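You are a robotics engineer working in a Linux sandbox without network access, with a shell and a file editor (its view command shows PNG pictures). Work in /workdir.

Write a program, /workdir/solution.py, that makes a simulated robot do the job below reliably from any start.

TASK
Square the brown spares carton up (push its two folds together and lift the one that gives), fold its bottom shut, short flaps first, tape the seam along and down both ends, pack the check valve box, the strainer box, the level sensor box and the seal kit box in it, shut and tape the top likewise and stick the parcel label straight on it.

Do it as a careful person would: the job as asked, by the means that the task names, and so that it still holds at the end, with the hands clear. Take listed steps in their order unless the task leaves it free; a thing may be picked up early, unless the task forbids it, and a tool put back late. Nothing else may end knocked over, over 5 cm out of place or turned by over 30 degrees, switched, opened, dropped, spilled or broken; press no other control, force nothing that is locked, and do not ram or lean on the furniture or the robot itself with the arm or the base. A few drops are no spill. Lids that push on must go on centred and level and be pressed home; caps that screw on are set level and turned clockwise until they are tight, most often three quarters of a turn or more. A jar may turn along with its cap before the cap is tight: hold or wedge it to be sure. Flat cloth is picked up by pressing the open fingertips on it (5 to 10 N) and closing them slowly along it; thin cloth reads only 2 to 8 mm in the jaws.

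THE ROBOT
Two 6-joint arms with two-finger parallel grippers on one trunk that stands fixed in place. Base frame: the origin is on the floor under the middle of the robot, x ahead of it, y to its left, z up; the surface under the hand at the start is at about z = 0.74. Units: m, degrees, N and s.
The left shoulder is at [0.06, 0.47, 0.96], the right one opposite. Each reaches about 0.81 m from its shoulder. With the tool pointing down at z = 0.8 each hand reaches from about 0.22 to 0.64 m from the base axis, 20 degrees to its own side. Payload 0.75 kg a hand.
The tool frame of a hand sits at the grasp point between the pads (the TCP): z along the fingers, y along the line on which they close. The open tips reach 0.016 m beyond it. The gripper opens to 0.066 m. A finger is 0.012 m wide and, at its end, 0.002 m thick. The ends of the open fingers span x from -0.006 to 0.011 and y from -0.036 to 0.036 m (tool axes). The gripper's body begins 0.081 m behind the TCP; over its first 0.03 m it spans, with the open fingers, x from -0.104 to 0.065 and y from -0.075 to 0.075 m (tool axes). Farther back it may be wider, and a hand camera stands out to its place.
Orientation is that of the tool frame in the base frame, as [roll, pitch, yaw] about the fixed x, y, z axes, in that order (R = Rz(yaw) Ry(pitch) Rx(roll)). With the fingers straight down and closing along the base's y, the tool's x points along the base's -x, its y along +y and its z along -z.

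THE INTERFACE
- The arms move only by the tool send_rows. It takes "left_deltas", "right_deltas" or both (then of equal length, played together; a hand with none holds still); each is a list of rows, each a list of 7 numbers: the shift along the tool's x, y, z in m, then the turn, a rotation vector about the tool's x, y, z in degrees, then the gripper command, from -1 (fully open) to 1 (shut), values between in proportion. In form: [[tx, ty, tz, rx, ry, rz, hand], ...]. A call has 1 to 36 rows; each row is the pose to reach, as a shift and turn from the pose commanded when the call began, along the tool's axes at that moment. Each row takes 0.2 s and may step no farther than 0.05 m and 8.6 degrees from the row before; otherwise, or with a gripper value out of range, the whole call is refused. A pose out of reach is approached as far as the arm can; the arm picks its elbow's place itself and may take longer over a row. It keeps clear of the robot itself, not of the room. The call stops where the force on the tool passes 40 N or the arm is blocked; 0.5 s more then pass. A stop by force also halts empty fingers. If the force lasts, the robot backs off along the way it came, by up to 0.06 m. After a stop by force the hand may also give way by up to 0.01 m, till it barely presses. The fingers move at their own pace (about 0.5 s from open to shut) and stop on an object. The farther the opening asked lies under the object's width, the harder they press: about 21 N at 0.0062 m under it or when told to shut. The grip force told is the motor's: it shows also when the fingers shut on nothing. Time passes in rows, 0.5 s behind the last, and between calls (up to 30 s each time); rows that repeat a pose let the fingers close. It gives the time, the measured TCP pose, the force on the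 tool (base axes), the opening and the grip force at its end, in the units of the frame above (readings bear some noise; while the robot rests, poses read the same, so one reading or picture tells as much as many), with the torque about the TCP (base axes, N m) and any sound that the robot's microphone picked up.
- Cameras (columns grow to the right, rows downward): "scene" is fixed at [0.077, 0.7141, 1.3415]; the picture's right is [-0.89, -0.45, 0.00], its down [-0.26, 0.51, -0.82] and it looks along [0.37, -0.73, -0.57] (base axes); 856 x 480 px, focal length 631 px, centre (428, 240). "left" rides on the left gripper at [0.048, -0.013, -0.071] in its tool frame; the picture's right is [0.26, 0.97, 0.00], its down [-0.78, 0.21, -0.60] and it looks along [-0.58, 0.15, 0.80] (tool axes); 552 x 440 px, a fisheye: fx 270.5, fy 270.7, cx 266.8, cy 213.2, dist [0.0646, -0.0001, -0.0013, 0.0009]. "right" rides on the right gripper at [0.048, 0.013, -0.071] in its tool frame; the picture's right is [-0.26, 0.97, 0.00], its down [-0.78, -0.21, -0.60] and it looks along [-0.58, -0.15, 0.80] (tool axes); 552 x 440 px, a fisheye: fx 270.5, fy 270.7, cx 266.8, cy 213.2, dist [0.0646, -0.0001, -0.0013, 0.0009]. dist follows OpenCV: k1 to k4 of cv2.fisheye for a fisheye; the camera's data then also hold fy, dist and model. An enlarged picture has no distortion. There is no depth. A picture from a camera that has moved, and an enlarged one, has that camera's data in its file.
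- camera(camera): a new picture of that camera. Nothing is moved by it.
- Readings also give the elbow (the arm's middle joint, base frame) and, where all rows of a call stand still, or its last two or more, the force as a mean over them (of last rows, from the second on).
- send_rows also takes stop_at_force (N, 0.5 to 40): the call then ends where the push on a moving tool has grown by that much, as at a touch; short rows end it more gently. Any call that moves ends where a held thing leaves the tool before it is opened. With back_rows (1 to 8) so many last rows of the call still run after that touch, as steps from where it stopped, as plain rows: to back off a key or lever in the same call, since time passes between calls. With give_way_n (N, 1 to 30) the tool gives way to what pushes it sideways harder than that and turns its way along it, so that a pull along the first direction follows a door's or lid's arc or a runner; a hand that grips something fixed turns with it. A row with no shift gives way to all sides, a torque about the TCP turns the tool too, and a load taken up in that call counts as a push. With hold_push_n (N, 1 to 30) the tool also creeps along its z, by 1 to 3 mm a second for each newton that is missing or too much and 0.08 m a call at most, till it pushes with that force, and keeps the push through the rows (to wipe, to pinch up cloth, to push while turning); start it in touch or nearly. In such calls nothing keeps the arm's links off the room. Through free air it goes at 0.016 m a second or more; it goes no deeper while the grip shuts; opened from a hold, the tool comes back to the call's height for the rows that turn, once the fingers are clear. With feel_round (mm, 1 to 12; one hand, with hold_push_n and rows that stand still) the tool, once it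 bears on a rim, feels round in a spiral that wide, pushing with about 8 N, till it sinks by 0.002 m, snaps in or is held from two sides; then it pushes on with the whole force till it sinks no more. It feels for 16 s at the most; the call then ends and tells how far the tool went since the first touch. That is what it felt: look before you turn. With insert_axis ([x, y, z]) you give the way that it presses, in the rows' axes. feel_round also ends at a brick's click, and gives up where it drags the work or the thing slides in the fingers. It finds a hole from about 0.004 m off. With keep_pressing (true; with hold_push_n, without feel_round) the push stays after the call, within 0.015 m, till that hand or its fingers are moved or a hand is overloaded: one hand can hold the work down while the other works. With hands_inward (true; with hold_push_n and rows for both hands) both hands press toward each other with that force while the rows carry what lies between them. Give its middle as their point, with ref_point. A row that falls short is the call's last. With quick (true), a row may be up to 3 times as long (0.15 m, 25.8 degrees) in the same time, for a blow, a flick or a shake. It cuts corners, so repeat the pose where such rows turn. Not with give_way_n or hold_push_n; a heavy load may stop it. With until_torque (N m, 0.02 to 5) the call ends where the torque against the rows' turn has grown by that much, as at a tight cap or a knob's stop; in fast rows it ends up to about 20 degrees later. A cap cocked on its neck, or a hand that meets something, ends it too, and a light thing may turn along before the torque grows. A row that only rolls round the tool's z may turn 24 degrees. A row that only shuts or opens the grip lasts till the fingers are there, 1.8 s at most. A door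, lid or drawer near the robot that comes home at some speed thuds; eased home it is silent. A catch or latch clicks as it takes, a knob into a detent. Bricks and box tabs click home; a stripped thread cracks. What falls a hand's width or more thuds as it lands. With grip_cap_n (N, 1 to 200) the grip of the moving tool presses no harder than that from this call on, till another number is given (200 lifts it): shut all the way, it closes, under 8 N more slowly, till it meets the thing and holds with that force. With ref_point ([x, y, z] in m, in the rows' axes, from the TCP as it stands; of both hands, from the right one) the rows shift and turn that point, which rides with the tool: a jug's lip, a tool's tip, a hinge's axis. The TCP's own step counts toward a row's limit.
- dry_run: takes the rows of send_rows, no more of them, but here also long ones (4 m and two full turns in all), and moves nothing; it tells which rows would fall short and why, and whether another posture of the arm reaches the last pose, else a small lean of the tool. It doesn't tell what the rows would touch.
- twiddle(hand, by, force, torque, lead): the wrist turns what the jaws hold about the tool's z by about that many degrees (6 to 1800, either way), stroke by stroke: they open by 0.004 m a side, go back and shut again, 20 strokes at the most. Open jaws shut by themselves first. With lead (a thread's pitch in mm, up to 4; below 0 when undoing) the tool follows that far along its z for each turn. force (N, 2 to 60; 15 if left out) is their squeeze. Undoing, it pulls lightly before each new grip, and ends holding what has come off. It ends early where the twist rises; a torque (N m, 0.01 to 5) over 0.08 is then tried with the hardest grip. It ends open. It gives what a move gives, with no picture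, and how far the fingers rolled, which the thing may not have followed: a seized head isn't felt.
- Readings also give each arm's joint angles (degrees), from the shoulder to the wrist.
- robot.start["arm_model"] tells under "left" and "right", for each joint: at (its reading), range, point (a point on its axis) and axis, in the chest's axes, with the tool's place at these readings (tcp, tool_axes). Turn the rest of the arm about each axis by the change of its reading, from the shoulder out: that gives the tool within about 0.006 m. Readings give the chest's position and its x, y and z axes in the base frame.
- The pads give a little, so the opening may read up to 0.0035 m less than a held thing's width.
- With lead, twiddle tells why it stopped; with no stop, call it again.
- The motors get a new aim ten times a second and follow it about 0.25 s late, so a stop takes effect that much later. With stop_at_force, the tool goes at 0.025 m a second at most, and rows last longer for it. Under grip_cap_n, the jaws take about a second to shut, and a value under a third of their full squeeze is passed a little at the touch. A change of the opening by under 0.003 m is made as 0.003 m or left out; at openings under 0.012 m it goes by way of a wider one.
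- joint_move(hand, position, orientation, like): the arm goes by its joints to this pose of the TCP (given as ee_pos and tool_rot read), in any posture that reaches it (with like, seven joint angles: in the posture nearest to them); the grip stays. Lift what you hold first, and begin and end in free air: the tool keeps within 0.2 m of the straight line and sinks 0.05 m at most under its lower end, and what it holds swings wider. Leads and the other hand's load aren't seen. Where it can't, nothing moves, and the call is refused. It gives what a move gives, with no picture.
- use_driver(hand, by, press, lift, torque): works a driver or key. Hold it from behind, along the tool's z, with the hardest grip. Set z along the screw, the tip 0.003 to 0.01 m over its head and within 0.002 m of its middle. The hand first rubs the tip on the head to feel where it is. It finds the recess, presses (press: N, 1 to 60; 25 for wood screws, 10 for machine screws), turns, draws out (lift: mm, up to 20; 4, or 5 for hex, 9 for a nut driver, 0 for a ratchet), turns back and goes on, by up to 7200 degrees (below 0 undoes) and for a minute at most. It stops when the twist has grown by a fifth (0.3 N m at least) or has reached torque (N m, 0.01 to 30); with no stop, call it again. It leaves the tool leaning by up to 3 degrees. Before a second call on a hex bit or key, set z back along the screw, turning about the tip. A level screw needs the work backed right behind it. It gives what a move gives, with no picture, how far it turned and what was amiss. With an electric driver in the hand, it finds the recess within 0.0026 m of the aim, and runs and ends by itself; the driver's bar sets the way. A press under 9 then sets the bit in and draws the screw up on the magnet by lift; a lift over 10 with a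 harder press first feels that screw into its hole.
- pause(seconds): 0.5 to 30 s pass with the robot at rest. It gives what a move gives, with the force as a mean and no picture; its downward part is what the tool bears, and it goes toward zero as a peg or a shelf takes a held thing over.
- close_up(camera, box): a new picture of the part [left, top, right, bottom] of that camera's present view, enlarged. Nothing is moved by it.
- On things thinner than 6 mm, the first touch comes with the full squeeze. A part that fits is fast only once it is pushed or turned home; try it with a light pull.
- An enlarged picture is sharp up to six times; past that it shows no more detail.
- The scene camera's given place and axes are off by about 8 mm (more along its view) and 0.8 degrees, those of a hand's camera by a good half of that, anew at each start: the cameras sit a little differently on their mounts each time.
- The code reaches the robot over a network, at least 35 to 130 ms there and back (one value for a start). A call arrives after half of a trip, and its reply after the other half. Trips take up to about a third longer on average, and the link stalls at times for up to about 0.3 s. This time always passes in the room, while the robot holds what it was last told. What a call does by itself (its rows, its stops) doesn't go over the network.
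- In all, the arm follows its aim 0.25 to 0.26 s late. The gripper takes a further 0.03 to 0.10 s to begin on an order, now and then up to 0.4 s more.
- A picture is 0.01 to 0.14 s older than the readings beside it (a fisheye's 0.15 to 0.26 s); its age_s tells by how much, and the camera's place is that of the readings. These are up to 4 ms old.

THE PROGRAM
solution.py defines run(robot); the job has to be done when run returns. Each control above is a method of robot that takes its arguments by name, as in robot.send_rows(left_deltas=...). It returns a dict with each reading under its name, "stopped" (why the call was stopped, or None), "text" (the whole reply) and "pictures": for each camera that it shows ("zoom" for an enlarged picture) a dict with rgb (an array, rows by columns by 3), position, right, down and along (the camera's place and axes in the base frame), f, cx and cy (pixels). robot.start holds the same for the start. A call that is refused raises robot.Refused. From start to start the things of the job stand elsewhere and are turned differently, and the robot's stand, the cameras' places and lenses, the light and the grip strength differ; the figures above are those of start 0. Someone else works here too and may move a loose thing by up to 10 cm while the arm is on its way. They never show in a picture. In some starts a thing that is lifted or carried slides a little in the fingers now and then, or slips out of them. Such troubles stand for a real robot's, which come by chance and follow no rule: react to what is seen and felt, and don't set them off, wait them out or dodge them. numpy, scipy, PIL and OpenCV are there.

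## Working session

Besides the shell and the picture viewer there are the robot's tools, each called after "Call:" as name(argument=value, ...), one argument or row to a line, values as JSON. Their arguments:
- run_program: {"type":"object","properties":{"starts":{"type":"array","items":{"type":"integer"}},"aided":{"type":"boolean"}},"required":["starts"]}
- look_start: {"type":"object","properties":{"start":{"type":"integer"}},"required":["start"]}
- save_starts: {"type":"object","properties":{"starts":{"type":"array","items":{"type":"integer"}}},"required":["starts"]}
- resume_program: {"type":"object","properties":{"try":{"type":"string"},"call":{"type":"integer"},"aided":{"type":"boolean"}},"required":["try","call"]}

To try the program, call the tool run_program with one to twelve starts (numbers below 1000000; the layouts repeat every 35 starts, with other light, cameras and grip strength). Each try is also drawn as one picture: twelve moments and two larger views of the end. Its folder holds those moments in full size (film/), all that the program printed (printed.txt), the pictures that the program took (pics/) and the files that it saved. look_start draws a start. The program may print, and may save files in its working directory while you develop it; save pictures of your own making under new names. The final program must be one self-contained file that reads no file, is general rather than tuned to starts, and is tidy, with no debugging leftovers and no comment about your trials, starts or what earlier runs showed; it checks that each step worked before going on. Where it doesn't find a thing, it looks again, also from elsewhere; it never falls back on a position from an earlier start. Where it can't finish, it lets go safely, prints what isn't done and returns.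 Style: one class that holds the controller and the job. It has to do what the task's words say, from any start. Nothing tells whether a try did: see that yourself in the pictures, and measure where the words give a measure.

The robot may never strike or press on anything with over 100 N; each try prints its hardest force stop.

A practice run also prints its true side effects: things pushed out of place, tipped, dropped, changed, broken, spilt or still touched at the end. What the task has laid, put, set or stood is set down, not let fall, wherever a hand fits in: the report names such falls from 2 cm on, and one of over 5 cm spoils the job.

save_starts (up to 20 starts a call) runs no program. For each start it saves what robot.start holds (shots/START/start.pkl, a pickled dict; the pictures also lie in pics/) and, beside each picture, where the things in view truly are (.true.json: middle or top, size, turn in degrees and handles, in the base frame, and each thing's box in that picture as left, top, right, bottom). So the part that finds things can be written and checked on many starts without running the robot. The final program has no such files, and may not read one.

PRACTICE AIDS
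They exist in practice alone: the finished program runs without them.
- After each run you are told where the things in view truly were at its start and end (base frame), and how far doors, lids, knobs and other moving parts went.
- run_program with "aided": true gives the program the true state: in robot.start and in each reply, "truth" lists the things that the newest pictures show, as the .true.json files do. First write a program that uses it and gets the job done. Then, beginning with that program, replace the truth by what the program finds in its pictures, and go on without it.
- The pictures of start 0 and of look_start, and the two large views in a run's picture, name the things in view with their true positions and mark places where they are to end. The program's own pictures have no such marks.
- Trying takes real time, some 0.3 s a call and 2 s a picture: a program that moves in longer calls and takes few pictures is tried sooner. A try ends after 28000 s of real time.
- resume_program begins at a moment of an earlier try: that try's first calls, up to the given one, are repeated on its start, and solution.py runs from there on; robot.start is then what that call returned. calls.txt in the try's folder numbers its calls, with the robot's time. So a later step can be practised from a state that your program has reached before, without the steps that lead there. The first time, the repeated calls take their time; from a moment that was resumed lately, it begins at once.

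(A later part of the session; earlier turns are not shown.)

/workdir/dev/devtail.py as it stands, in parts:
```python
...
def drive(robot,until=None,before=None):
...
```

View /workdir/tmp/m.png

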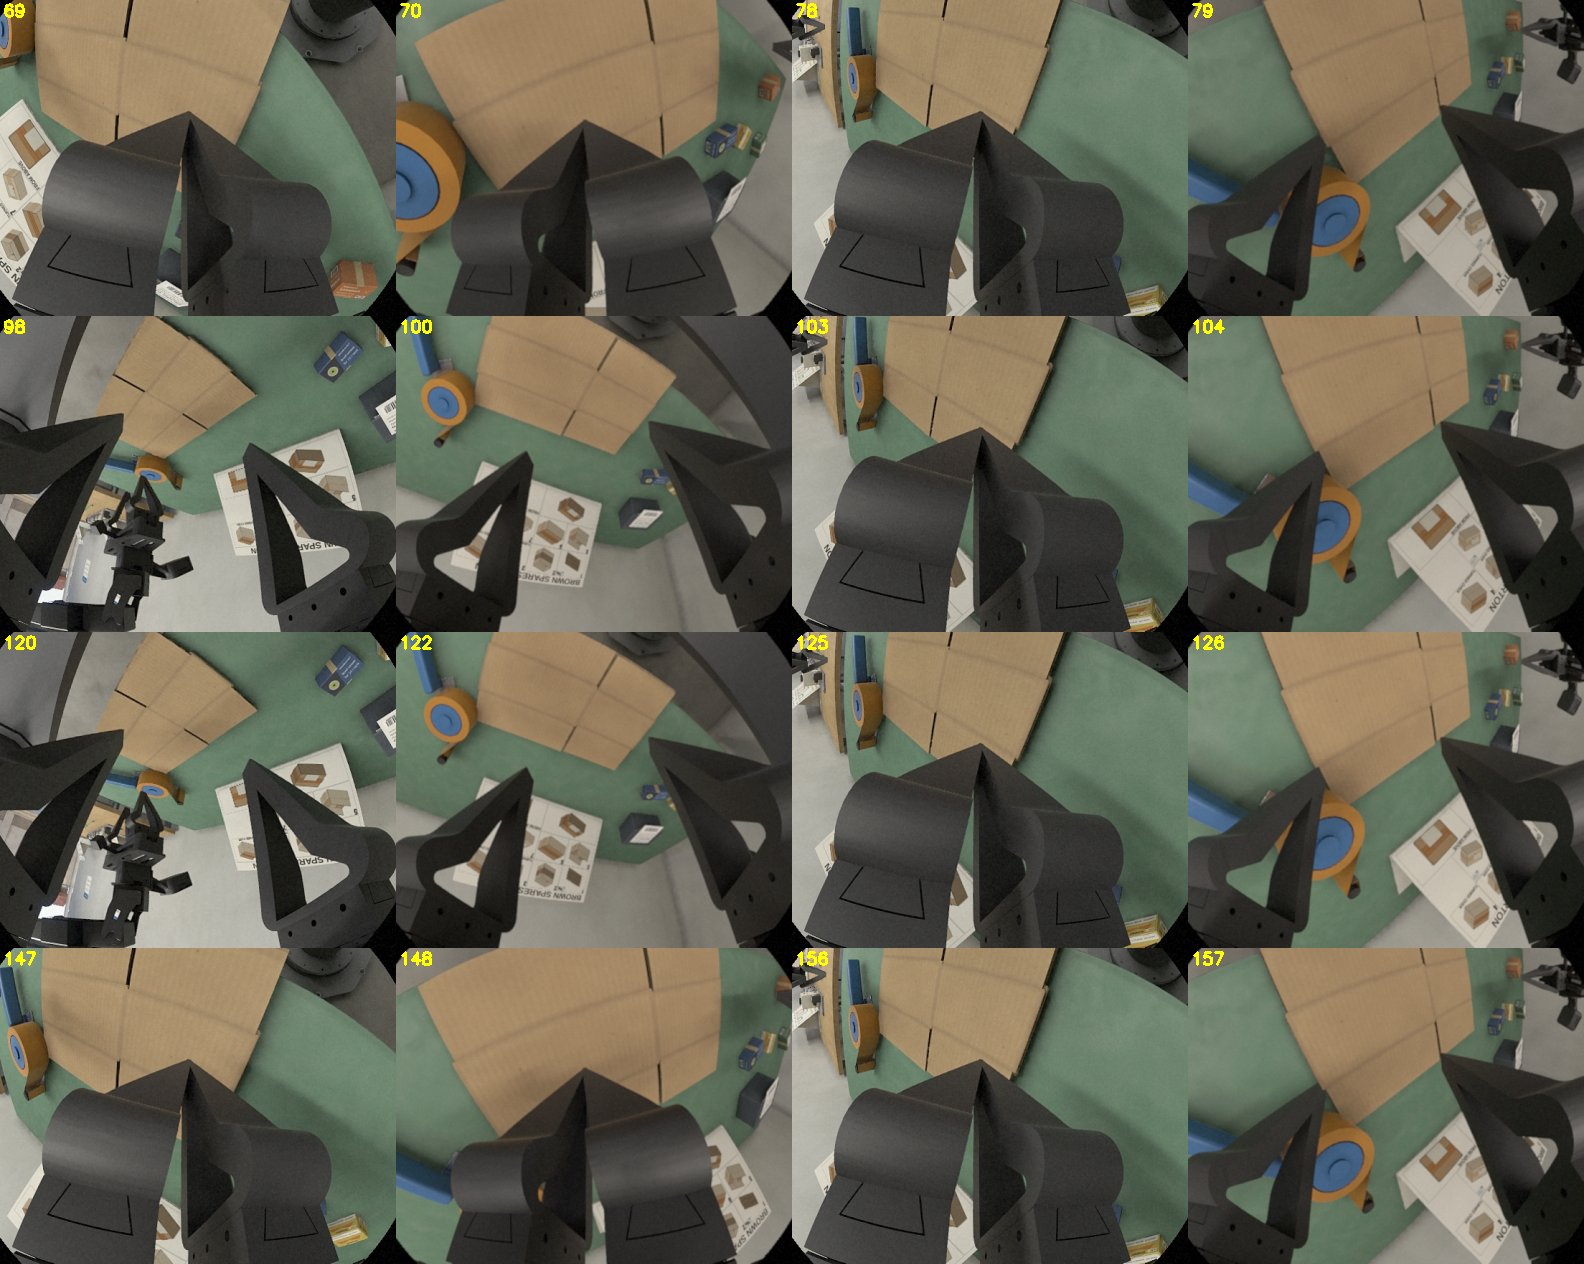

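```bash
cd /workdir; cat dev/devtail.py; cat dev/z1.py; cat dev/z8.py; cat mk; cat src/60_tape.py
```

```text
# ======== development only
import time,signal,pickle,builtins,base64,zlib,traceback,sys,os
np.set_printoptions(precision=4, suppress=True, linewidth=200)
_T0=time.time(); _LOG=[]; MOCK=bool(os.environ.get('MOCKRUN'))
def log(*a):
    if not _LOG: _LOG.append(open('log.txt','w'))
    builtins.print(*a,file=_LOG[0],flush=True)
def keep(name,obj): pickle.dump(obj,open(name+'.pkl','wb'))
TN={'carton':('brown spares carton',180),'label':('parcel label',-90),'gun':('blue tape gun',0),'leaflet':('carton leaflet',90),**{n:(n+' box',0) for n in BOXES}}
SPY=[]
def mm(v): return ','.join(f'{1000*x:.0f}' for x in v)
def angles(T):
    g=lambda n:(f"{T['brown spares carton '+n]['now']:.0f}" if 'brown spares carton '+n in T else '.')
    return f"w{g('left wall') if g('left wall')!='.' else g('right wall')} "+' '.join(e[0].upper()+'/'.join(g(f'{s} {e} flap') for s in('front','back','left','right')) for e in('bottom','top'))
def true_frame(c,name,T):
    t=T.get(TN[name][0])
    if not t or name not in c.things: return None
    F=c.things[name]
    if name=='carton' and c.forms[name][0] is standing_shape:
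        yaw=yaw_of(F)+wrap(t['yaw']-yaw_of(F),180); b=T.get('brown spares carton back wall'); y=rz(yaw)[:,1]
        m=(np.array(t['centre'])+b['centre'])/2 if b else np.array(t['centre'])-y*.075*np.sign((np.array(t['centre'])-F[:3,3])@y)
        return on_table(*m[:2],yaw)
    return on_table(*t['centre'][:2],t['yaw']+TN[name][1],MODELS[name][1])@pose((-.0965*(name=='leaflet'),0,0))
class Dev(CartonPacker):
    n=0; seen={}; limit=5000; T={}; scores=[]; short=0
    def call(s,name,**kw):
        if time.time()-_T0>s.limit: raise SystemExit('watchdog')
        signal.alarm(400)
        r=super().call(name,**kw); s.n+=1
        if name in('send_rows','joint_move'): s.T={}
        if name in('camera','close_up'): s.T={**s.T,**{t['name']:t for t in r.get('truth') or []}}
        for k in r:
            if 'out of reach' in k: log(' SHORT',s.n,s.at(),k[:5],str(r[k])[:90])
        if r.get('stopped'): log(' STOP',s.n,s.at(),r['stopped'][:110])
        if r.get('heard'):
            w=str(r['heard']).replace(',',' ').split(); log(' ~',s.n,s.at(),' '.join(f'{w.count(x)}{x}' for x in dict.fromkeys(w)))
        return r
    def at(s):
        f=sys._getframe(1)
        while f.f_back and f.f_code.co_name in('call','send','follow','glide','both','roll','back_off','travel','approach','settle','jaws','anchor','bite','dab','<lambda>','close_in','line_up','follow'): f=f.f_back
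        return f'{f.f_code.co_name[:8]}{f.f_lineno-f.f_code.co_firstlineno}'
    def look(s,hand):
        v=super().look(hand); v['n']=s.n; v['T']=s.T; return v
    def judge(s,*a):
        r=super().judge(*a); s.scores.append(r); return r
    def follow(s,paths,*a,**k):
        if MOCK:
            for h,p in paths.items():
                x=strain(np.array(p)); B=[s.body(h,q,s.gap[h]) for q in p[::-3]]; tag=s.at().rstrip("0123456789")
                if x>5 and tag not in('overview','varied_v'): s.seen[f'{h[0]} strain {tag}']=max(round(x),s.seen.get(f'{h[0]} strain {tag}',0))
                for n,b in s.blocks.items():
                    r=min((distances(b,P)-t).min() for P,t in B)
                    if r<.002 and n not in('table','carton') and not(tag[:4] in('take','drag','put_') and n in(*BOXES,'gun')) and not(tag[:5] in('stick','peel_') and n=='label') and not(tag[:4] in('shut','swiv') and n=='gun'):
                        w=f'{h[0]} {n[:5]} {tag}'; s.seen[w]=min(round(1000*r),s.seen.get(w,9))
        return super().follow(paths,*a,**k)
    def bare(s):
        d={k:v for k,v in s.__dict__.items() if k not in('robot','reading','scores','faults')}
        d['forms']=(s.forms['carton'][0].__name__,*s.forms['carton'][1:]); d['mishaps']=[(f[0].__name__,*f[1:]) for f in s.mishaps['carton']]
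        return {**d,'reading':{k:v for k,v in s.reading.items() if k not in('pictures','truth','text')}}
    def recognise(s,name,views,anywhere=False,least=None):
        s.scores=[]; old=s.things.get(name); T={}
        for v in views: T.update(v['T'])
        if not MOCK: keep(f'r{s.n:04d}{name[:4]}',(s.bare(),name,[{k:x for k,x in v.items() if k not in('tints','shown')} for v in views]))
        if MOCK:
            if old is None:
                s.things[name]=pose(); s.note(name,true_frame(s,name,T))
            return True
        ok=super().recognise(name,views,anywhere,least); F=true_frame(s,name,T); o=''
        if ok and old is not None: e=inv(old)@s.things[name]; o+=f' mv {mm(e[:2,3])},{yaw_of(e):.0f}'
        if ok and F is not None: e=inv(F)@s.things[name]; o+=f' err {mm(e[:3,3])},{wrap(yaw_of(e),180):.0f}'
        if name=='carton' and s.forms[name][1:]: o+=f" form {np.round(s.forms[name][1:][-4:][:1+3*(s.forms[name][0] is standing_shape)]).astype(int).tolist()} {angles(T)}"
        log(f" [{s.n}] {name[:5]} {sys._getframe(1).f_code.co_name[:3]} {'/'.join(f'{100*r[0]:.0f}' for r in s.scores)}{'' if ok else ' NO'}{o}")
        return ok
    def glide(s,*a,**k):
        super().glide(*a,**k)
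        if SPY and not MOCK:
            tag=s.at()
            if SPY[0](tag): s.spy(tag)
    def spy(s,tag):
        p=s.scene; X=carry(inv(camera_pose(p)),s.where('right')[:3,3]-UP*.08 if tag[:4]=='swiv' else carry(s.carton,(0,0,.1))); u=X[:2]/X[2]*p['f']+(p['cx'],p['cy']); w=int(np.clip(.3*p['f']/X[2],72,400)); h=int(w*.56)
        x=int(np.clip(u[0],w,856-w)); y=int(np.clip(u[1],h,480-h)); r=s.call('close_up',camera='scene',box=[x-w,y-h,x+w,y+h]); t=s.T.get('brown spares carton')
        log(f'  <{s.n}>',tag,' '.join(f"{h[0]}e {mm((s.where(h)-s.aimed(h))[:3,3]@s.carton[:3,:3])}" for h in SIDE),t and f"C {mm(carry(inv(s.carton),t['centre']))} y{wrap(t['yaw']-yaw_of(s.carton),180):.0f} t{t['tilt']}",angles(s.T),s.roller() if tag[:4]=='tape' else s.gunlog() if tag[:4]=='swiv' else '',f"o{1000*s.opening('left'):.0f}" if tag[:4]=='stan' else '')
    def gunlog(s):
        t=s.T.get('blue tape gun'); return t and f"GUN {mm(t['centre'])} y{t['yaw']} t{t['tilt']} tcp {mm(s.where('right')[:3,3])} o{1000*s.opening('right'):.0f}"
    def roller(s):
        t=s.T.get('blue tape gun')
        if not t or not s.load['right'] or 'handles' not in t: return ''
        G=s.where('right')@inv(s.held['right']); a=carry(G,(-.0935,-.017,0))-G[:3,3]; b=np.array(t['handles'][0])-t['centre']
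        R=Rotation.align_vectors([b],[a])[0].as_matrix()@G[:3,:3]; P=np.array(t['centre'])+R@ROLLER; F=true_frame(s,'carton',s.T) if 'brown spares carton' in s.T else s.carton
        return f"ROLL true {mm(carry(inv(F),P))} thought {mm(carry(inv(s.carton)@G,ROLLER))}"
    def plan_places(s):
        super().plan_places(); log(' places',[(*F[:2,3].round(2).tolist(),round(yaw_of(F))) for F in(s.carton,s.flat_place,s.bench)],'edge',round(.4-s.inside(vec(.4,-.2,TABLE)[None]),3))
    def check_held_gun(s):
        old=s.held['right']
        if MOCK: return
        keep(f'r{s.n+1:04d}held',(s.bare(),'held',[]))
        super().check_held_gun(); t=s.T.get('blue tape gun'); o=''
        if t and 'handles' in t: G=s.where('right')@inv(s.held['right']); o=f"err c {mm(G[:3,3]-t['centre'])} h {mm(carry(G,(-.0935,-.017,0))-t['handles'][0])}"
        log(f' [{s.n}] held',mm(s.held['right'][:3,3]),turn_of(inv(old)@s.held['right']).round(1),'roller mv',mm(carry(inv(s.held['right']),ROLLER)-carry(inv(old),ROLLER)),o)
    def tape_seen(s,views,points):
        r=super().tape_seen(views,points); MOCK or log(f' [{s.n}] tape {r:.2f}'); return r if not MOCK else 1-(sys._getframe(1).f_code.co_name=='is_upright')
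    def in_carton(s,name,views):
        if MOCK: return True
        keep(f'r{s.n:04d}in',(s.bare(),name,[{k:x for k,x in v.items() if k not in('tints','shown')} for v in views]))
        r=super().in_carton(name,views); log(f' [{s.n}] in {name[:5]} {r}'); return r
    def lag(s,*h):
        r=super().lag(*h); f=sys._getframe(1).f_code.co_name
        if f!='settle' and not MOCK and (f!='travel' or r>.015): log(f' lag {f[:6]} {1000*r:.0f}')
        return r*(f=='settle' or not MOCK)
    def check_hold(s):
        if MOCK: return
        log(f' hold {1000*np.linalg.norm(np.subtract(*(carry(s.where(h),(0,0,TIP)) for h in SIDE))):.0f}'); super().check_hold()
    def is_labelled(s): return MOCK or super().is_labelled()
    def let_go(s):
        e=sys.exc_info()
        if MOCK and e[1]: raise e[1]
        if e[1]: log(' TROUBLE',s.n,str(e[1])[:70],[f'{f.name[:8]}{f.lineno}' for f in traceback.extract_tb(e[2])][1:4])
        super().let_go()
    def mark(s,name):
        if s.seen: log(' ',name,str(s.seen).replace("'",'')); s.seen.clear()
        keep('state_'+name,s.bare()); MOCK or log('==',name,'tries',s.tries+1,'call',s.n,'t',int(s.reading['time_s']),'wall',int(time.time()-_T0))
if MOCK:
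    Dev.calibrate=lambda s,views,flat=None:flat and on_table(*flat); Dev.judge=lambda *a:(1,)
    Dev.outline_table=lambda s,views:setattr(s,'tabletop',block(pose(),(s.robot.edge,-.9,0),(s.robot.edge+.74,.45,2)))
def restore(c,d):
    c.__dict__.update(d); f=lambda x:(globals()[x[0]],*x[1:])
    if 'shape' in d: d={**d,'forms':(d['shape'],*d['forms']['carton']),'mishaps':[]}; c.holding={h:None for h in SIDE}; c.held=dict(c.holding); c.tries=0; c.things={n:on_table(*place_of(F)) if n in BOXES else F for n,F in c.things.items()}
    c.gun_spot=d.get('gun_spot',d['things'].get('gun') if d['gun_home'] is not None else None)
    if d['forms'][0]=='tube_shape': d={**d,'forms':(*d['forms'],HALF_TUBE)[:3],'mishaps':[]}
    c.forms={**{n:m[:1] for n,m in MODELS.items()},'carton':f(d['forms'])}; c.mishaps={**{n:[] for n in MODELS},'carton':[f(x) for x in d['mishaps']]}
def begin(robot):
    signal.alarm(400); c=Dev.__new__(Dev)
    if STATE:
        restore(c,pickle.loads(zlib.decompress(base64.b64decode(STATE)))); c.robot=robot; c.faults=(Trouble,robot.Refused,ValueError,LookupError); c.flaws=[]; c.reading={**c.reading,**robot.start}
    else:
        c.__init__(robot); c.scene={k:v for k,v in robot.start['pictures']['scene'].items() if k!='rgb'}
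    return c
NAMES='survey square stand shortsb tapeb aside lay upright splay pack shortst tapet label tidy'.split()
def drive(robot,until=None,before=None):
    c=begin(robot); steps=list(zip(NAMES,c.steps()))
    try:
        for name,(_,step,check) in steps[NAMES.index(FROM)+1 if FROM else 0:]:
            if before: before(c,name)
            if not c.attempt(step,check): raise RuntimeError('gave up')
            c.mark(name)
            if name==until: return c
        for h in SIDE: c.park(h)
    except Exception as e:
        if MOCK: raise
        log('FAILED',name,repr(e),[f'{f.name}{f.lineno}' for f in traceback.extract_tb(sys.exc_info()[2])][1:]); c.mark('failed')
    return c
def run(robot): drive(robot)
def box(s):
    s.call('camera',camera='scene'); t=s.T.get('level sensor box')
    if not t:
        s.call('camera',camera='right'); t=s.T.get('level sensor box')
    return np.array(t['centre'])
def run(robot):
    c=begin(robot); c.plan_places(); c.park('left'); name='level sensor'
    for hand,tilt,cam,gap in(('right',60,'across',0),('right',52,'across',0),('right',45,'across',0),('right',45,'under',0),('right',38,'across',0),('right',60,'under',0),('right',32,'across',0),('right',45,'across',0)):
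        B=box(c); c.note(name,on_table(*B[:2],-173)); pull=vec(-.015,0,0); tw=heading(SHOULDER[hand]-B)-20
        def f(rise,share=0): return tool_at(B+UP*(.009+rise)+pull*share,leaning(tilt,tw,cam),(0,0,TIP))
        try:
            w=c.approach(hand,*[[f(.05)@r,f(0)@r,f(0,1)@r] for r in ROLLS],gap=0,without=(name,)); r=ROLLS[w]
            c.glide(**{hand:f(.015)@r}); c.settle(hand); c.glide(**{hand:f(0)@r},step=.003,pushes={hand:-UP*6}); a=carry(c.where(hand),(0,0,TIP))
            c.glide(**{hand:f(0,1)@r},step=.005); b=carry(c.where(hand),(0,0,TIP)); c.back_off(hand,UP*.06)
            log(hand,tilt,cam,'roll',w,'tip',mm(a),'moved',mm(b-a),'box',mm(B),'moved',mm(box(c)-B))
        except Trouble as e: log(hand,tilt,cam,e)
#!/usr/bin/env python3
# ./mk dev/exp.py [run state]  -> dev solution.py ;  ./mk final -> clean solution.py
import sys,glob,pickle,base64,zlib,os
os.chdir('/workdir')
src=''.join(open(f).read() for f in sorted(glob.glob('src/*.py')) if sys.argv[1]=='final' or '99_' not in f)
if sys.argv[1]!='final':
    st=''
    if len(sys.argv)>2:
        raw=open(f'runs/{sys.argv[2]}/state_{sys.argv[3]}.pkl','rb').read(); st=base64.b64encode(zlib.compress(raw)).decode(); print('resume call',pickle.loads(raw)['n'])
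    src+=open('dev/devtail.py').read()+open('dev/consts.py').read()+open('dev/truthful.py').read()+f'STATE={st!r}\nFROM={(sys.argv[3] if st else None)!r}\n'+open(sys.argv[1]).read()
compile(src,'solution.py','exec'); open('solution.py','w').write(src)
    # ---- taping

    def over_gun(self, frame, **options):
        """Brings the right hand over the handle of a gun that lies at frame(). Gives its pose there for any rise."""

        def grip(pitch, swing, rise):
            high = max(0, rise - 0.06)
            axes = rz(swing * (1 + high / 0.06)) @ aim(vec(cos(pitch), 0, -sin(pitch)), vec(1, 0, 0))
            return frame() @ pose((high / 3 - 0.045, -0.017, rise - 0.004), axes)

        styles = [(pitch, swing) for pitch in (48, 56, 64) for swing in (0, 6, -6, 12, -12)]
        ways = [[grip(*style, rise) for rise in (0.14, 0.06, 0)] for style in styles]
        costs = [pitch / 8 + abs(swing) / 6 for pitch, swing in styles]
        return partial(grip, *styles[self.approach("right", *ways, costs=costs, without=("gun",), **options)])

    def shut_on_handle(self):
        self.jaws(right=0)
        if not 0.012 < self.opening("right") < 0.024:
            raise Trouble("the fingers missed the tape gun's handle")

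    def take_gun(self):
        grip = self.close_in("gun", ["right"], partial(self.over_gun, lambda: self.things["gun"], gap=0.05))
        self.glide(right=grip(0.06))
        self.settle("right")
        self.glide(right=grip(0), step=0.01)
        self.settle("right")
        self.shut_on_handle()
        if self.gun_home is None:
            self.gun_home = self.gun_spot = self.things["gun"]
        self.hold_gun(pose((-0.047, -0.012, -0.008), aim(vec(cos(36), 0, -sin(36)), vec(1, 0, 0))))
        self.glide(right=[grip(0.06), grip(0.14)], step=0.015, rest=2)

    def hold_gun(self, held):
        self.hold("right", "gun", held, GUN_OUTLINE)
        self.load["right"] = (GUN_MASS, carry(inv(held), (0.02, 0, 0)))
        self.tip["right"] = carry(inv(held), ROLLER)

    def check_held_gun(self):
        """Sees how the gun sits in the fingers."""
        view, tool = self.look("right"), self.where("right")

        def held(*change):
            return self.held["right"] @ nudge(change)

        change, met, _ = fit(lambda *change: placed(tool @ inv(held(*change)), gun_shape()), np.zeros(6),
                             (6, 1, 6, 2, 8, 3), [view], (30, 20, 10, 5, 3))
        if met < 0.25:
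            raise Trouble("the tape gun does not sit right in the hand")
        self.hold_gun(held(*change))

    def put_gun(self):
        """Lays the gun back in its place, or a little aside while the carton has still to be turned over."""
        self.gun_spot = spot = self.gun_home if self.side_up() == "top" else self.gun_rest()
        grip = self.over_gun(lambda: spot)
        self.glide(right=grip(0.06))
        self.settle("right")
        self.glide(right=grip(0), step=0.005)
        self.unload("right")
        self.jaws(right=0.05)
        self.note("gun", spot)
        self.glide(right=[grip(0.06), grip(0.14)], step=0.012)

    def gun_is_back(self):
        self.inspect("gun", "right")
        return self.forms["gun"] == (gun_shape,) and apart(self.things["gun"], self.gun_spot) < 0.04

    def retrieve_gun(self):
        """Brings the gun back to its place if it has slipped from the fingers."""
        if self.gun_spot is None or self.gun_is_back():
            return
        astray = inv(self.gun_spot) @ self.things["gun"]
        if self.forms["gun"] != (gun_shape,) or abs(yaw_of(astray)) > 30 or np.linalg.norm(astray[:2, 3]) > 0.12:
            self.swivel_gun()
        self.take_gun()
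        self.put_gun()

    def swivel_gun(self):
        """Lifts the gun by the end of its handle, so that it swivels and hangs, and lays it down the right way up."""
        out = (self.gun_spot[:3, 3] - SHOULDER["right"]) * (1, 1, 0)
        spot = shifted(self.gun_spot, unit(out) * min(0, 0.42 - np.linalg.norm(out)))

        def handle(frame, angle, tilt, rise=0.0, up=1):
            """The grip on a gun that is raised about its head by an angle, drawn in to where the arm reaches."""
            height = 0.275 * sin(angle) + rise - 0.004 + 0.002 * up - angle / 4000
            place = (0.15 - 0.275 * cos(angle), -0.017 * up, height)
            tool = frame @ tool_at(place, leaning(tilt, 180, "under")) @ ROLLS[up < 0]
            while angle and stretch("right", tool) > 0.56:
                tool = shifted(tool, unit((SHOULDER["right"] - tool[:3, 3]) * (1, 1, 0)) * 0.005)
            return tool

        def lifting(tilt, roll):
            up = 1 if self.forms["gun"] == (gun_shape,) else -1
            stations = [(0, 0.12), (0, 0.05), *((angle, 0) for angle in range(0, 80, 10)), (80, 0.06)]
            return [handle(self.things["gun"], angle, tilt * (1 - angle / 80), rise, up) @ roll
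                    for angle, rise in stations]

        def laying(roll):
            lowering = [(angle, 20 + angle / 3) for angle in range(70, -1, -10)]
            stations = [(80, 0, 0.06), (75, 45, 0.05), *lowering, (0, 20, 0.12)]
            return [handle(spot @ pose((station[0] / 1400, 0, 0)), *station) @ roll for station in stations]

        def approach():
            styles = [(tilt, roll) for tilt in (0, 20, -20, 40, -40) for roll in ROLLS]
            costs = [abs(tilt) / 40 + self.easiest("right", [laying(roll)])[0] for tilt, roll in styles]
            ways = [lifting(*style) for style in styles]
            return styles[self.approach("right", *ways, gap=0.05, costs=costs, without=("gun",))]

        tilt, roll = self.close_in("gun", ["right"], approach)
        up, down = lifting(tilt, roll), laying(roll)
        for tool in up[1:3]:
            self.glide(right=tool, step=0.01)
            self.settle("right")
        self.shut_on_handle()
        try:
            self.hold("right", "gun", pose(), CORNERS * (0.08, 0.07, 0.06) + (0, 0, 0.21))
            self.load["right"] = (GUN_MASS / 2, np.zeros(3))
            self.glide(right=up[3:], step=0.012)
            self.load["right"] = (GUN_MASS, vec(0, 0, 0.15))
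            self.approach("right", down, without=("table",))
            self.glide(right=down[1:3], step=0.01)
            self.load["right"] = (GUN_MASS / 2, np.zeros(3))
            self.glide(right=down[3:-1], step=0.012)
        finally:
            self.unload("right")
            self.note("gun", spot, (gun_shape,))
        self.jaws(right=0.05)
        self.glide(right=down[-1])

    def gun_rest(self):
        """A place for the gun, near its own, that leaves room for the hand that turns the carton over."""
        hand = carry(self.carton, sweep("right", [pose((0, *AXLE)) @ spindle("right", out) for out in (END, 0.16)]))
        hand = hand[hand[:, 2] < TABLE + 0.085, :2]

        def cost(far):
            points = carry(shifted(self.gun_home, (0, -far, 0)), GUN_OUTLINE)
            return far + 10 * max(0, 0.07 - cdist(points[:, :2], hand).min()) + 20 * max(0, 0.02 - self.inside(points))

        return shifted(self.gun_home, (0, -min(np.arange(0, 0.25, 0.02), key=cost), 0))

    def tape_seam(self, side):
        """Rolls one strip up the right end, along the seam and down the left end, and cuts it."""
        carton, level, r = self.carton, SHUT[side], ROLLER_RADIUS
        along = carton[:3, 0]

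        def roller(x, z, lean):
            """The gun is slanted where the reach ends, and leans less where the hand would meet the robot's plate."""
            slant = 0
            for _ in range(40):
                axes = rz(slant) @ aim(vec(0, 1, 0), vec(-sin(lean), 0, -cos(lean)))
                tool = carton @ tool_at((x, 0, level + z), axes, ROLLER) @ self.held["right"]
                q = inverse("right", tool, None, -360)
                if abs(slant) < 12 and (stretch("right", tool) > 0.58 or q[1] > 66):
                    slant += np.sign(lean)
                elif lean > 68 and q is not None and carry(
                        self.command_for("right", q, 0), hand_points())[:, 2].min() < PLATE + 0.008:
                    lean -= 1
                else:
                    break
            return tool

        def corner(z):
            return carton @ tool_at((0.06, -0.06, SHUT[side] + z), leaning(52, -38, "under"), (0.006, 0, TIP))

        def roll(stations, push, step=0.005):
            self.glide(right=[roller(*station) for station in stations], step=step, twist=3, pushes={"right": push})

        def bite(end, z, lean, push):
            """Presses the roller on an end wall till the tape is heard to run. Gives the roller's place."""
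            for inward in (0.004, 0.008, 0.012, 0.017):
                roll([(end * (wall - inward), z, lean)], push, step=0.002)
                if "rip" in self.heard:
                    break
            return end * (wall - inward)

        wall, depth, first, last = END + r, 0.036, -55, 82
        course = [(-wall - 0.04, 0.06, -30), (-wall - 0.025, -depth, first), (-wall, 0.03, -30), (0, r, 0),
                  (wall, r, 40), (wall, 0, last), (wall, -depth, last), (wall, -depth, 35)]
        self.approach("right", [roller(*station) for station in course])
        self.settle("right")
        self.check_held_gun()
        self.glide(right=roller(*course[1]), step=0.012)
        self.settle("right")
        roll([(-wall - 0.004, -depth, first)], along * 0, step=0.004)
        self.heard = []
        x = bite(-1, -depth, first, along * 3 + UP)
        roll([(x, -0.02, -58), (x, 0.003, first)], along * 3 + UP * 2, step=0.004)
        roll([(-wall, 0.02, -45), (-END - 0.005, 0.026, -22), (-END + 0.01, 0.024, 0)], along)
        roll([(-END + 0.016, r - 0.005, 2)], -UP * 6 + along)
        roll([(-0.02, r - 0.005, 2)], -UP * 6 + along * 2, step=0.006)
        touch = carry(inv(carton) @ self.where("right"), self.tip["right"])[2] - r
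        level += np.clip(touch - level, -0.01, 0.01)
        self.back_off("left", UP * 0.02)
        self.glide(left=[corner(0.025), corner(0.005)], gaps={"left": 0})
        self.glide(left=corner(0), step=0.002, pushes=pressing(12))
        roll([(0.06, r - 0.004, 10), (END - 0.01, r, 32), (END + 0.006, r + 0.003, 38)],
             -UP * 6 + along * 2, step=0.006)
        roll([(wall + 0.008, 0.004, 60), (wall + 0.012, -0.018, last)], -UP)
        self.heard = []
        roll([(wall, -0.022, last)], -along * 4 - UP, step=0.002)
        x = bite(1, -0.028, last, -along * 4 - UP)
        roll([(x - 0.003, z, last) for z in (-0.038, -0.048)], -along * 4 - UP, step=0.003)
        roll([(wall + 0.008, -0.046, last)], along * 0, step=0.004)
        roll([(wall + 0.04, -0.04, 25)], along * 0, step=0.008)
        roll([(wall + 0.04, 0.04, 15), (0.05, 0.09, 0), (-0.08, 0.1, -10)], along * 0, step=0.02)
        self.back_off("left", UP * 0.05)
        self.check_held_gun()

    def tape_seen(self, views, points):
        """The share of these points of the carton's middle plane that pictures show tape at, or right beside."""
        points = carry(self.carton, np.asarray(points)[:, None] + [(0, y, 0) for y in (-0.012, -0.006, 0.006, 0.012)])
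        shown = np.any([likeness(tints_at(view, project(view, points)), COLOUR["tape"]) > 0.5 for view in views], 0)
        return shown.any(1).mean()

    def is_taped(self, side):
        """Whether the flaps are down, with tape along the seam and down both ends."""
        shut, views = SHUT[side], self.inspect("carton", *SIDE)
        if min(self.flaps(side)[:2]) < 80:
            return False
        shares = [self.tape_seen(views, [(x, 0, shut) for x in np.linspace(-0.1, 0.1, 21)])]
        for hand, s in SIDE.items():
            view = self.look_at(hand, carry(self.carton, (s * END, 0, shut - 0.03)), 0.2,
                                yaw_of(self.carton) + OWN_END[hand] - 25 * (hand == "right"), (25, 10))
            tail = [(s * END, 0, shut - depth) for depth in np.linspace(0.01, 0.035, 11)]
            shares.append(self.tape_seen([view], tail))
        if min(shares) < 0.85 and self.tries > 1 and shares[0] > 0.6:
            self.flaws.append(f"the tape on the {side} is not seen all the way")
            return True
        return min(shares) >= 0.85
```

```bash
cd /workdir; cat src/20_motion.py; grep -n "def chisel" -A14 src/00_geom.py; grep -n "def heel" -A14 src/00_geom.py; grep -n "CHISEL" src/00_geom.py
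```

```text
# ---------------------------------------- the hands' poses at the carton

CHISEL = {"left": (0, 0, TIP), "right": (0, -JAW / 2, TIP)}


def chisel(hand, x, z, tilt=41):
    """A fingertip at a fold of the lying carton: the left jaws are shut, of the open right ones the lower is used."""
    return tool_at((x, 0, z), leaning(tilt, OWN_END[hand]) @ rz(OWN_END[hand]), CHISEL[hand])


def heel(angle, rise=0.0):
    """The other finger of the right hand alone on top of the lying tube, whose end walls stand at an angle."""
    place = (JAW - LONG / 2 - WIDE * cos(angle), 0, WIDE * sin(angle) - 0.007 + rise)
    return tool_at(place, chisel("right", 0, 0, -12)[:3, :3], (0, JAW / 2, TIP))


def spindle(hand, out, angle=0.0, toward=0):
    """Fingertips on an end wall, for a roll about x: the shut left ones are a pivot, the open right ones turn."""
    axes = leaning(55, toward) if hand == "left" else rx(angle) @ leaning(90, 180, "under")
    return tool_at((SIDE[hand] * out, 0, 0), axes, (0, 0, TIP))


def flap_grip(hand, shut, angle, back=0.0, tilt=60):
    """The jaws astride the end of a long flap that is folded in by an angle: the near flap for the left hand.

    Where that flap is bent outward the left arm has little room, so it stands back over the flap's edge.
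    """
    s = SIDE[hand]
    flap, over = pose((0, s * 0.073, shut - 0.0025), rx(s * angle)), 0.7 * back * (s > 0 and angle < -15)
    return flap @ tool_at((s * 0.096, 0, 0.048 + over), leaning(tilt, OWN_END[hand], "over"), (0, 0, back - over))


def descent(grip):
    """The way of a hand down to a grip, from where its camera sees the thing."""
    return [grip @ pose((0, 0, -0.09)), shifted(grip, UP * 0.06), grip]


def pressing(force):
    """The pushes with which the moving hands bear down."""
    return dict.fromkeys(SIDE, -UP * force)


def sweep(hand, tools):
    """Points of the hand in all of these poses, with the left jaws shut and the right ones open."""
    return np.vstack([carry(tool, hand_points(JAW * (hand == "right"))) for tool in tools])


# --------------------------------------------------------------- the robot

class CartonPacker:
    """The controller of both arms, and the job."""

    def __init__(self, robot):
        self.robot = robot
        self.reading = robot.start
        self.heard = []
        self.errors = {hand: ERRORS.copy() for hand in SIDE}
        self.mount = {hand: inv(self.read_pose(hand)) @ camera_pose(robot.start["pictures"][hand]) for hand in SIDE}
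        self.table_tint = {}
        self.load = {hand: None for hand in SIDE}
        self.cargo = {hand: np.zeros((0, 3)) for hand in SIDE}
        self.gap = {hand: JAW for hand in SIDE}
        self.push = {hand: np.zeros(3) for hand in SIDE}
        self.tip = {hand: np.zeros(3) for hand in SIDE}
        self.command = {hand: self.read_pose(hand) for hand in SIDE}
        self.goal = {hand: self.joints(hand) for hand in SIDE}
        self.drag = {hand: np.zeros(6) for hand in SIDE}
        self.trim = {hand: np.zeros(6) for hand in SIDE}
        self.adrift = {hand: True for hand in SIDE}
        self.blocks = {"table": [block(pose(), (0, -2, 0), (2, 2, TABLE))],
                       "stand": [block(pose(), (-1, -0.7, 0), (0.18, 0.7, PLATE))]}
        self.gun_home = self.gun_spot = None
        self.things, self.forms = {}, {name: model[:1] for name, model in MODELS.items()}
        self.mishaps = {name: [] for name in MODELS}
        self.holding, self.held = dict.fromkeys(SIDE), dict.fromkeys(SIDE)
        self.tries, self.flaws = 0, []
        self.faults = (Trouble, robot.Refused, ValueError, LookupError)

    # ---- readings

    def call(self, name, **arguments):
        reply = getattr(self.robot, name)(**arguments)
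        self.reading = {**self.reading, **reply}
        self.heard += str(reply.get("heard", "")).replace(",", " ").split()
        return reply

    def read_pose(self, hand):
        axes = Rotation.from_euler("xyz", self.reading[hand + "_tool_rot"], degrees=True)
        return pose(self.reading[hand + "_ee_pos"], axes.as_matrix())

    def read_joints(self, hand):
        return np.delete(np.array(self.reading[hand + "_joint angles"], float), 2)

    def joint_error(self, hand, q):
        return self.errors[hand][:6] + self.errors[hand][6:12] * weight_torques(hand, q, self.load[hand])

    def joints(self, hand):
        """The true joint angles, as far as the calibration knows them."""
        q = self.read_joints(hand)
        return q + self.joint_error(hand, q)

    def where(self, hand):
        return forward(hand, self.joints(hand))

    def aimed(self, hand):
        return forward(hand, self.goal[hand])

    def opening(self, hand):
        return self.reading[hand + "_opening"]

    def lag(self, *hands):
        """How far the tools are held back from their aims, at most."""
        return max(np.linalg.norm((self.where(hand) - self.aimed(hand))[:3, 3]) for hand in hands)

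    def hold(self, hand, name, held, points):
        """Notes what a hand holds: held is the tool's pose in the thing's frame, and points are its outline."""
        self.holding[hand], self.held[hand], self.cargo[hand] = name, held, carry(inv(held), points)
        self.blocks.pop(name, None)

    def unload(self, hand):
        self.holding[hand] = self.load[hand] = None
        self.tip[hand], self.cargo[hand] = np.zeros(3), np.zeros((0, 3))

    # ---- motion

    def command_for(self, hand, q, drag, push=(0, 0, 0)):
        """The pose to ask for, so that the joints come to rest at q despite sag, friction and a push."""
        torques = weight_torques(hand, q, self.load[hand])
        sag = vec(0, 0.21, 0.08, 0.6, 0.25, 0) * torques
        friction = vec(0.13, 0.5 + 0.06 * torques[1], 0.25, 0.1, 0.15, 0.15)
        asked = q - self.joint_error(hand, q) - sag + friction * drag + self.trim[hand]
        asked += GIVE * push_torques(hand, q, push, self.tip[hand])
        asked[2] = max(asked[2], 19)
        return forward(hand, asked)

    def anchor(self, hand, q):
        """Goes to nearby joint angles by the joints, in free air. This makes the commanded pose known again."""
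        self.trim[hand], self.drag[hand] = np.zeros(6), np.zeros(6)
        target = self.command_for(hand, q, 0)
        angles = Rotation.from_matrix(target[:3, :3]).as_euler("xyz", degrees=True)
        try:
            reply = self.call("joint_move", hand=hand, position=target[:3, 3].tolist(), orientation=angles.tolist(),
                              like=np.insert(q, 2, 0).tolist())
        except self.robot.Refused:
            return
        self.command[hand], self.goal[hand], self.adrift[hand] = target, q, bool(reply["stopped"])

    def follow(self, paths, gaps=None, pushes=None, rest=0):
        """Plays joint paths of one or both arms together.

        gaps are the jaws' openings: one value, or a list spread over the path.
        pushes are forces to exert; they build up along the path and then stay.
        """
        moving = max(len(path) for path in paths.values())
        steps = [{} for _ in range(moving + rest)]
        for hand, path in paths.items():
            q, drag = self.goal[hand], self.drag[hand]
            gap = np.atleast_1d((gaps or {}).get(hand, self.gap[hand]))
            push = np.asarray((pushes or {}).get(hand, self.push[hand]), float)
            for i, step in enumerate(steps):
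                goal, share = path[min(i, len(path) - 1)], min((i + 1) / moving, 1)
                drag = np.clip(drag + (goal - q) / 0.4, -1, 1)
                force = self.push[hand] + (push - self.push[hand]) * share
                step[hand] = (self.command_for(hand, goal, drag, force), goal, drag, force,
                              np.interp(share, np.linspace(0, 1, len(gap)), gap))
                q = goal
        stops = 0
        while steps:
            steps = self.bridged(steps)
            stopped = self.send(steps[:36])
            if not stopped:
                steps = steps[36:]
                continue
            stops += 1
            for hand in SIDE.keys() - paths:
                if self.push[hand].any():
                    self.follow({hand: [self.goal[hand]]})
            if stops > 1 or "force" not in stopped and "reach" not in stopped:
                raise Trouble(stopped)
            misses = [sum(np.abs(step[hand][1] - self.goal[hand]).sum() for hand in step) for step in steps[:36]]
            steps = steps[int(np.argmin(misses)) + 2 * ("reach" in stopped):]
            steps[:6] = self.bridged(steps[:6], 0.004, 1.5) if steps else []

    def bridged(self, steps, shift=0.045, twist=8.2):
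        """The steps, with more of them wherever one would be too long."""
        hands, out = list(steps[0]), []
        last = {hand: self.command[hand] for hand in hands}
        for step in steps:
            between = spread([[last[hand], step[hand][0]] for hand in hands], shift, twist)
            out += [{hand: (poses[i], *step[hand][1:]) for hand, poses in zip(hands, between)}
                    for i in range(len(between[0]))]
            last = {hand: step[hand][0] for hand in hands}
        return out

    def send(self, steps):
        """Sends one call of rows and tells why it stopped, if it did. A stop resets the commands of both hands."""
        rows = {}
        for hand in steps[0]:
            moves = [(inv(self.command[hand]) @ step[hand][0], 1 - 2 * step[hand][4] / JAW) for step in steps]
            rows[hand + "_deltas"] = [[*map(float, (*move[:3, 3], *turn_of(move), np.clip(grip, -1, 1)))]
                                      for move, grip in moves]
        reply = self.call("send_rows", **rows)
        stopped = reply["stopped"] or next((key for key in reply if "out of reach" in key), None)
        for hand, step in steps[-1].items():
            self.command[hand], self.goal[hand], self.drag[hand], self.push[hand], self.gap[hand] = step
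        for hand in SIDE:
            if stopped and (hand in steps[0] or hand in stopped):
                self.goal[hand], self.adrift[hand], self.push[hand] = self.joints(hand), True, np.zeros(3)
                self.command[hand] = self.command_for(hand, self.goal[hand], self.drag[hand])
            if reply["stopped"]:
                self.command[hand], self.adrift[hand] = self.read_pose(hand), True
        return stopped

    def glide(self, left=None, right=None, step=0.02, twist=6.0, rest=1, **options):
        """Moves the tools along straight lines through the given poses."""
        ways = {hand: way if isinstance(way, list) else [way]
                for hand, way in (("left", left), ("right", right)) if way is not None}
        legs = max(len(way) for way in ways.values())
        ways = {hand: [self.aimed(hand)] + (way + [way[-1]] * legs)[:legs] for hand, way in ways.items()}
        for finer in (1, 4):
            poses = dict(zip(ways, spread(list(ways.values()), step / finer, twist / finer)))
            paths = {hand: trace(hand, self.goal[hand], poses[hand]) for hand in ways}
            if all(paths.values()):
                return self.follow(paths, rest=rest, **options)
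        hand = next(hand for hand in ways if not paths[hand])
        raise Trouble(f"the {hand} hand cannot reach {poses[hand][-1][:3, 3].round(3)}")

    def settle(self, *hands, within=0.002, rounds=3):
        """Trims the command till the tools stand where they are aimed."""
        for _ in range(rounds):
            off = [hand for hand in hands if self.lag(hand) > within]
            if not off:
                break
            for hand in off:
                self.trim[hand] = np.clip(self.trim[hand] + 0.8 * (self.goal[hand] - self.joints(hand)), -1.5, 1.5)
            self.follow({hand: [self.goal[hand]] for hand in off}, rest=1)

    def jaws(self, left=None, right=None):
        gaps = {hand: gap for hand, gap in (("left", left), ("right", right)) if gap is not None}
        self.follow({hand: [self.goal[hand]] for hand in gaps}, gaps, rest=3)

    # ---- free travel

    def obstacles(self, without=()):
        return [one for name, some in self.blocks.items() if name not in without for one in some]

    def body(self, hand, q, gap=JAW):
        """Points of the hand, of what it holds and of the forearm, and the thickness round each."""
        tool, _, places = links(hand, q)
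        points = np.vstack([carry(tool, np.vstack([hand_points(gap), self.cargo[hand]])),
                            np.linspace(places[2], places[3], 7)])
        return points, 0.04 * (np.arange(len(points)) >= len(points) - 7)

    def room(self, hand, q, without=(), gap=JAW):
        """The free space between an arm and each obstacle, the other arm last."""
        points, thick = self.body(hand, q, gap)
        space = (distances(self.obstacles(without), points) - thick).min(1)
        others, thicker = self.body(OTHER[hand], self.goal[OTHER[hand]])
        return np.append(space, (cdist(points, others) - thick[:, None] - thicker).min() - 0.02)

    def route(self, hand, goal):
        """Joint waypoints to the goal that keep clear of all obstacles, and if possible soon leave the near ones."""
        start, lever = self.goal[hand], vec(10, 10, 8, 4, 4, 3) / 1000
        ends, known = [(q, self.room(hand, q) - 0.003) for q in (start, goal)], {}

        def clear(q, gain):
            need = np.min([room + gain * max(0, np.abs(q - end) @ lever - 0.05) for end, room in ends], 0)
            return (self.room(hand, q) >= np.minimum(need, 0.03)).all()

        def free(a, b, gain):
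            key = (*a, *b, gain)
            if key not in known:
                shares = np.linspace(0, 1, 3 + int(np.abs(b - a) @ lever / 0.04))[1:]
                known[key] = all(clear(a + (b - a) * share, gain) for share in shares[np.argsort(np.abs(shares - 0.5))])
            return known[key]

        def exits(q):
            tool = forward(hand, q)
            moves = [UP * 0.06, UP * 0.13, UP * 0.22, -tool[:3, 2] * 0.06, UP * 0.07 - tool[:3, 2] * 0.1]
            found = [inverse(hand, shifted(tool, move), q) for move in moves]
            found += [q - vec(0, more, 0, 0, 0, 0) for more in (15, 30, 50)]
            return [q] + [p for p in found if p is not None and abs(p[3] - q[3]) < 60 and p[1] > -70]

        ways = [[start, a, b, goal] for a in exits(start) for b in exits(goal)]
        ways.sort(key=lambda way: (np.abs(np.diff(way, axis=0)) @ lever).sum())
        chance, options = np.random.default_rng(0), [(way, gain) for gain in (0.2, 0) for way in ways]
        for way in [ways[i] for i in chance.integers(len(ways), size=400)]:
            middle = (way[1] + way[2]) / 2 + chance.normal(size=6) * (20, 15, 20, 15, 25, 15) - (0, 20, 0, 0, 0, 0)
            options.append((way[:2] + [np.clip(middle, LOW + (10, 35, 45, 10, 10, 10), HIGH - 20)] + way[2:], 0))
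        for way, gain in options:
            legs = [(a, b) for a, b in zip(way, way[1:]) if a is not b]
            if all(free(a, b, gain) for a, b in legs):
                return [b for _, b in legs]
        raise Trouble(f"the {hand} arm finds no free way")

    def travel(self, hand, goal, gap=None):
        """Moves an arm through free air to joint angles. Rows cannot lead it past a straight wrist; joint moves do."""
        if self.adrift[hand]:
            self.anchor(hand, self.joints(hand))
        self.trim[hand], path = np.zeros(6), [self.goal[hand]]
        for end in self.route(hand, goal):
            probes = [forward(hand, q) for q in np.linspace(path[-1], end, 13)]
            moves = [inv(a) @ b for a, b in zip(probes, probes[1:])]
            count = 12 * max(max(np.linalg.norm(m[:3, 3]) / 0.035, np.linalg.norm(turn_of(m)) / 7) for m in moves)
            count = int(np.ceil(max(count, np.abs(end - path[-1]).max() / 10, 1)))
            path += list(np.linspace(path[-1], end, count + 1)[1:])
        options = {"gaps": None if gap is None else {hand: gap}, "pushes": pressing(0), "rest": 1}
        for straight, steps in groupby(zip(path, path[1:]), lambda step: min(abs(q[4]) for q in step) < 7):
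            part = [q for _, q in steps]
            if straight:
                for q in part[::-4][::-1]:
                    self.anchor(hand, q)
            else:
                self.follow({hand: part}, **options)
        if self.adrift[hand] or self.lag(hand) > 0.02:
            self.anchor(hand, self.joints(hand))
        if straight or (self.goal[hand] != goal).any():
            self.follow({hand: [goal]}, **options)

    def effort(self, hand, path, without, gap=JAW):
        """How awkward a joint path is: near limits, or near things that are not being worked on."""
        blocks, bodies = self.obstacles(without), [self.body(hand, q, gap) for q in path[::-max(3, len(path) // 12)]]
        spaces = np.array([distances(blocks, points) - thick for points, thick in bodies])
        return strain(path) + np.maximum(0.012 - spaces, 0).sum((1, 2)).max() / 0.01 + max(0, -spaces.min()) / 0.001

    def easiest(self, hand, ways, costs=None, without=("carton",), gap=JAW):
        """The cost and number of the easiest way, and the joint angles to begin it with."""
        costs = costs or [0] * len(ways)
        options = [(self.effort(hand, path, without, gap) + np.abs(path[0] - self.goal[hand]).sum() / 400 + costs[i],
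                    i, path[0]) for i, way in enumerate(ways) for path in postures(hand, way)]
        return min(options, key=lambda option: option[0], default=(np.inf, None, None))

    def approach(self, hand, *ways, gap=None, **options):
        """Goes to the start of the easiest way, in a posture that can follow it. Tells which way that is."""
        _, which, first = self.easiest(hand, ways, gap=self.gap[hand] if gap is None else gap, **options)
        if first is None:
            raise Trouble(f"the {hand} hand cannot work at {ways[0][-1][:3, 3].round(3)}")
        self.travel(hand, first, gap)
        return which

    def line_up(self, name, tool, stations, gaps, styles=({},)):
        """Brings hands to the first station of a move on a thing, each in the style and roll that suit it best.

        tool(hand, *station, **style) gives a pose; the result is that function with the choices made.
        """
        options, chosen = [(style, roll) for style in styles for roll in ROLLS], {}

        def approach():
            if len(gaps) == 1:
                self.park(OTHER[next(iter(gaps))])
            for hand, gap in gaps.items():
                ways = [[tool(hand, *station, **style) @ roll for station in stations] for style, roll in options]
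                costs = [styles.index(style) / 6 for style, _ in options]
                chosen[hand] = options[self.approach(hand, *ways, gap=gap, costs=costs, without=(name,))]

        self.close_in(name, gaps, approach)
        return lambda hand, *station: tool(hand, *station, **chosen[hand][0]) @ chosen[hand][1]

    def both(self, tool, stations, hands=SIDE, **options):
        self.glide(**{hand: [tool(hand, *station) for station in stations] for hand in hands}, **options)

    def back_off(self, hand, by):
        self.glide(**{hand: shifted(self.aimed(hand), by)}, step=0.012, pushes=pressing(0))

    def withdraw(self, hand):
        """Takes a hand back along its fingers, and then up till it is clear of everything."""
        self.back_off(hand, UP * 0.015 - self.aimed(hand)[:3, 2] * (0 if self.holding[hand] else 0.04))
        for _ in range(6):
            if self.room(hand, self.goal[hand], ("stand",))[:-1].min() < 0.015:
                self.back_off(hand, UP * 0.035 + unit(SHOULDER[hand] - self.aimed(hand)[:3, 3]) * 0.008)

    def park(self, hand):
        if np.abs(self.goal[hand] - PARKED).max() > 1:
            self.travel(hand, PARKED)
```

```bash
cd /workdir; cat > dev/z9.py <<'E'
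TRIES=2
def run(robot):
    SPY.append(lambda tag: tag[:6]=='square')
    drive(robot,until='square')
E
./mk dev/z9.py
```

```text
(no output)
```

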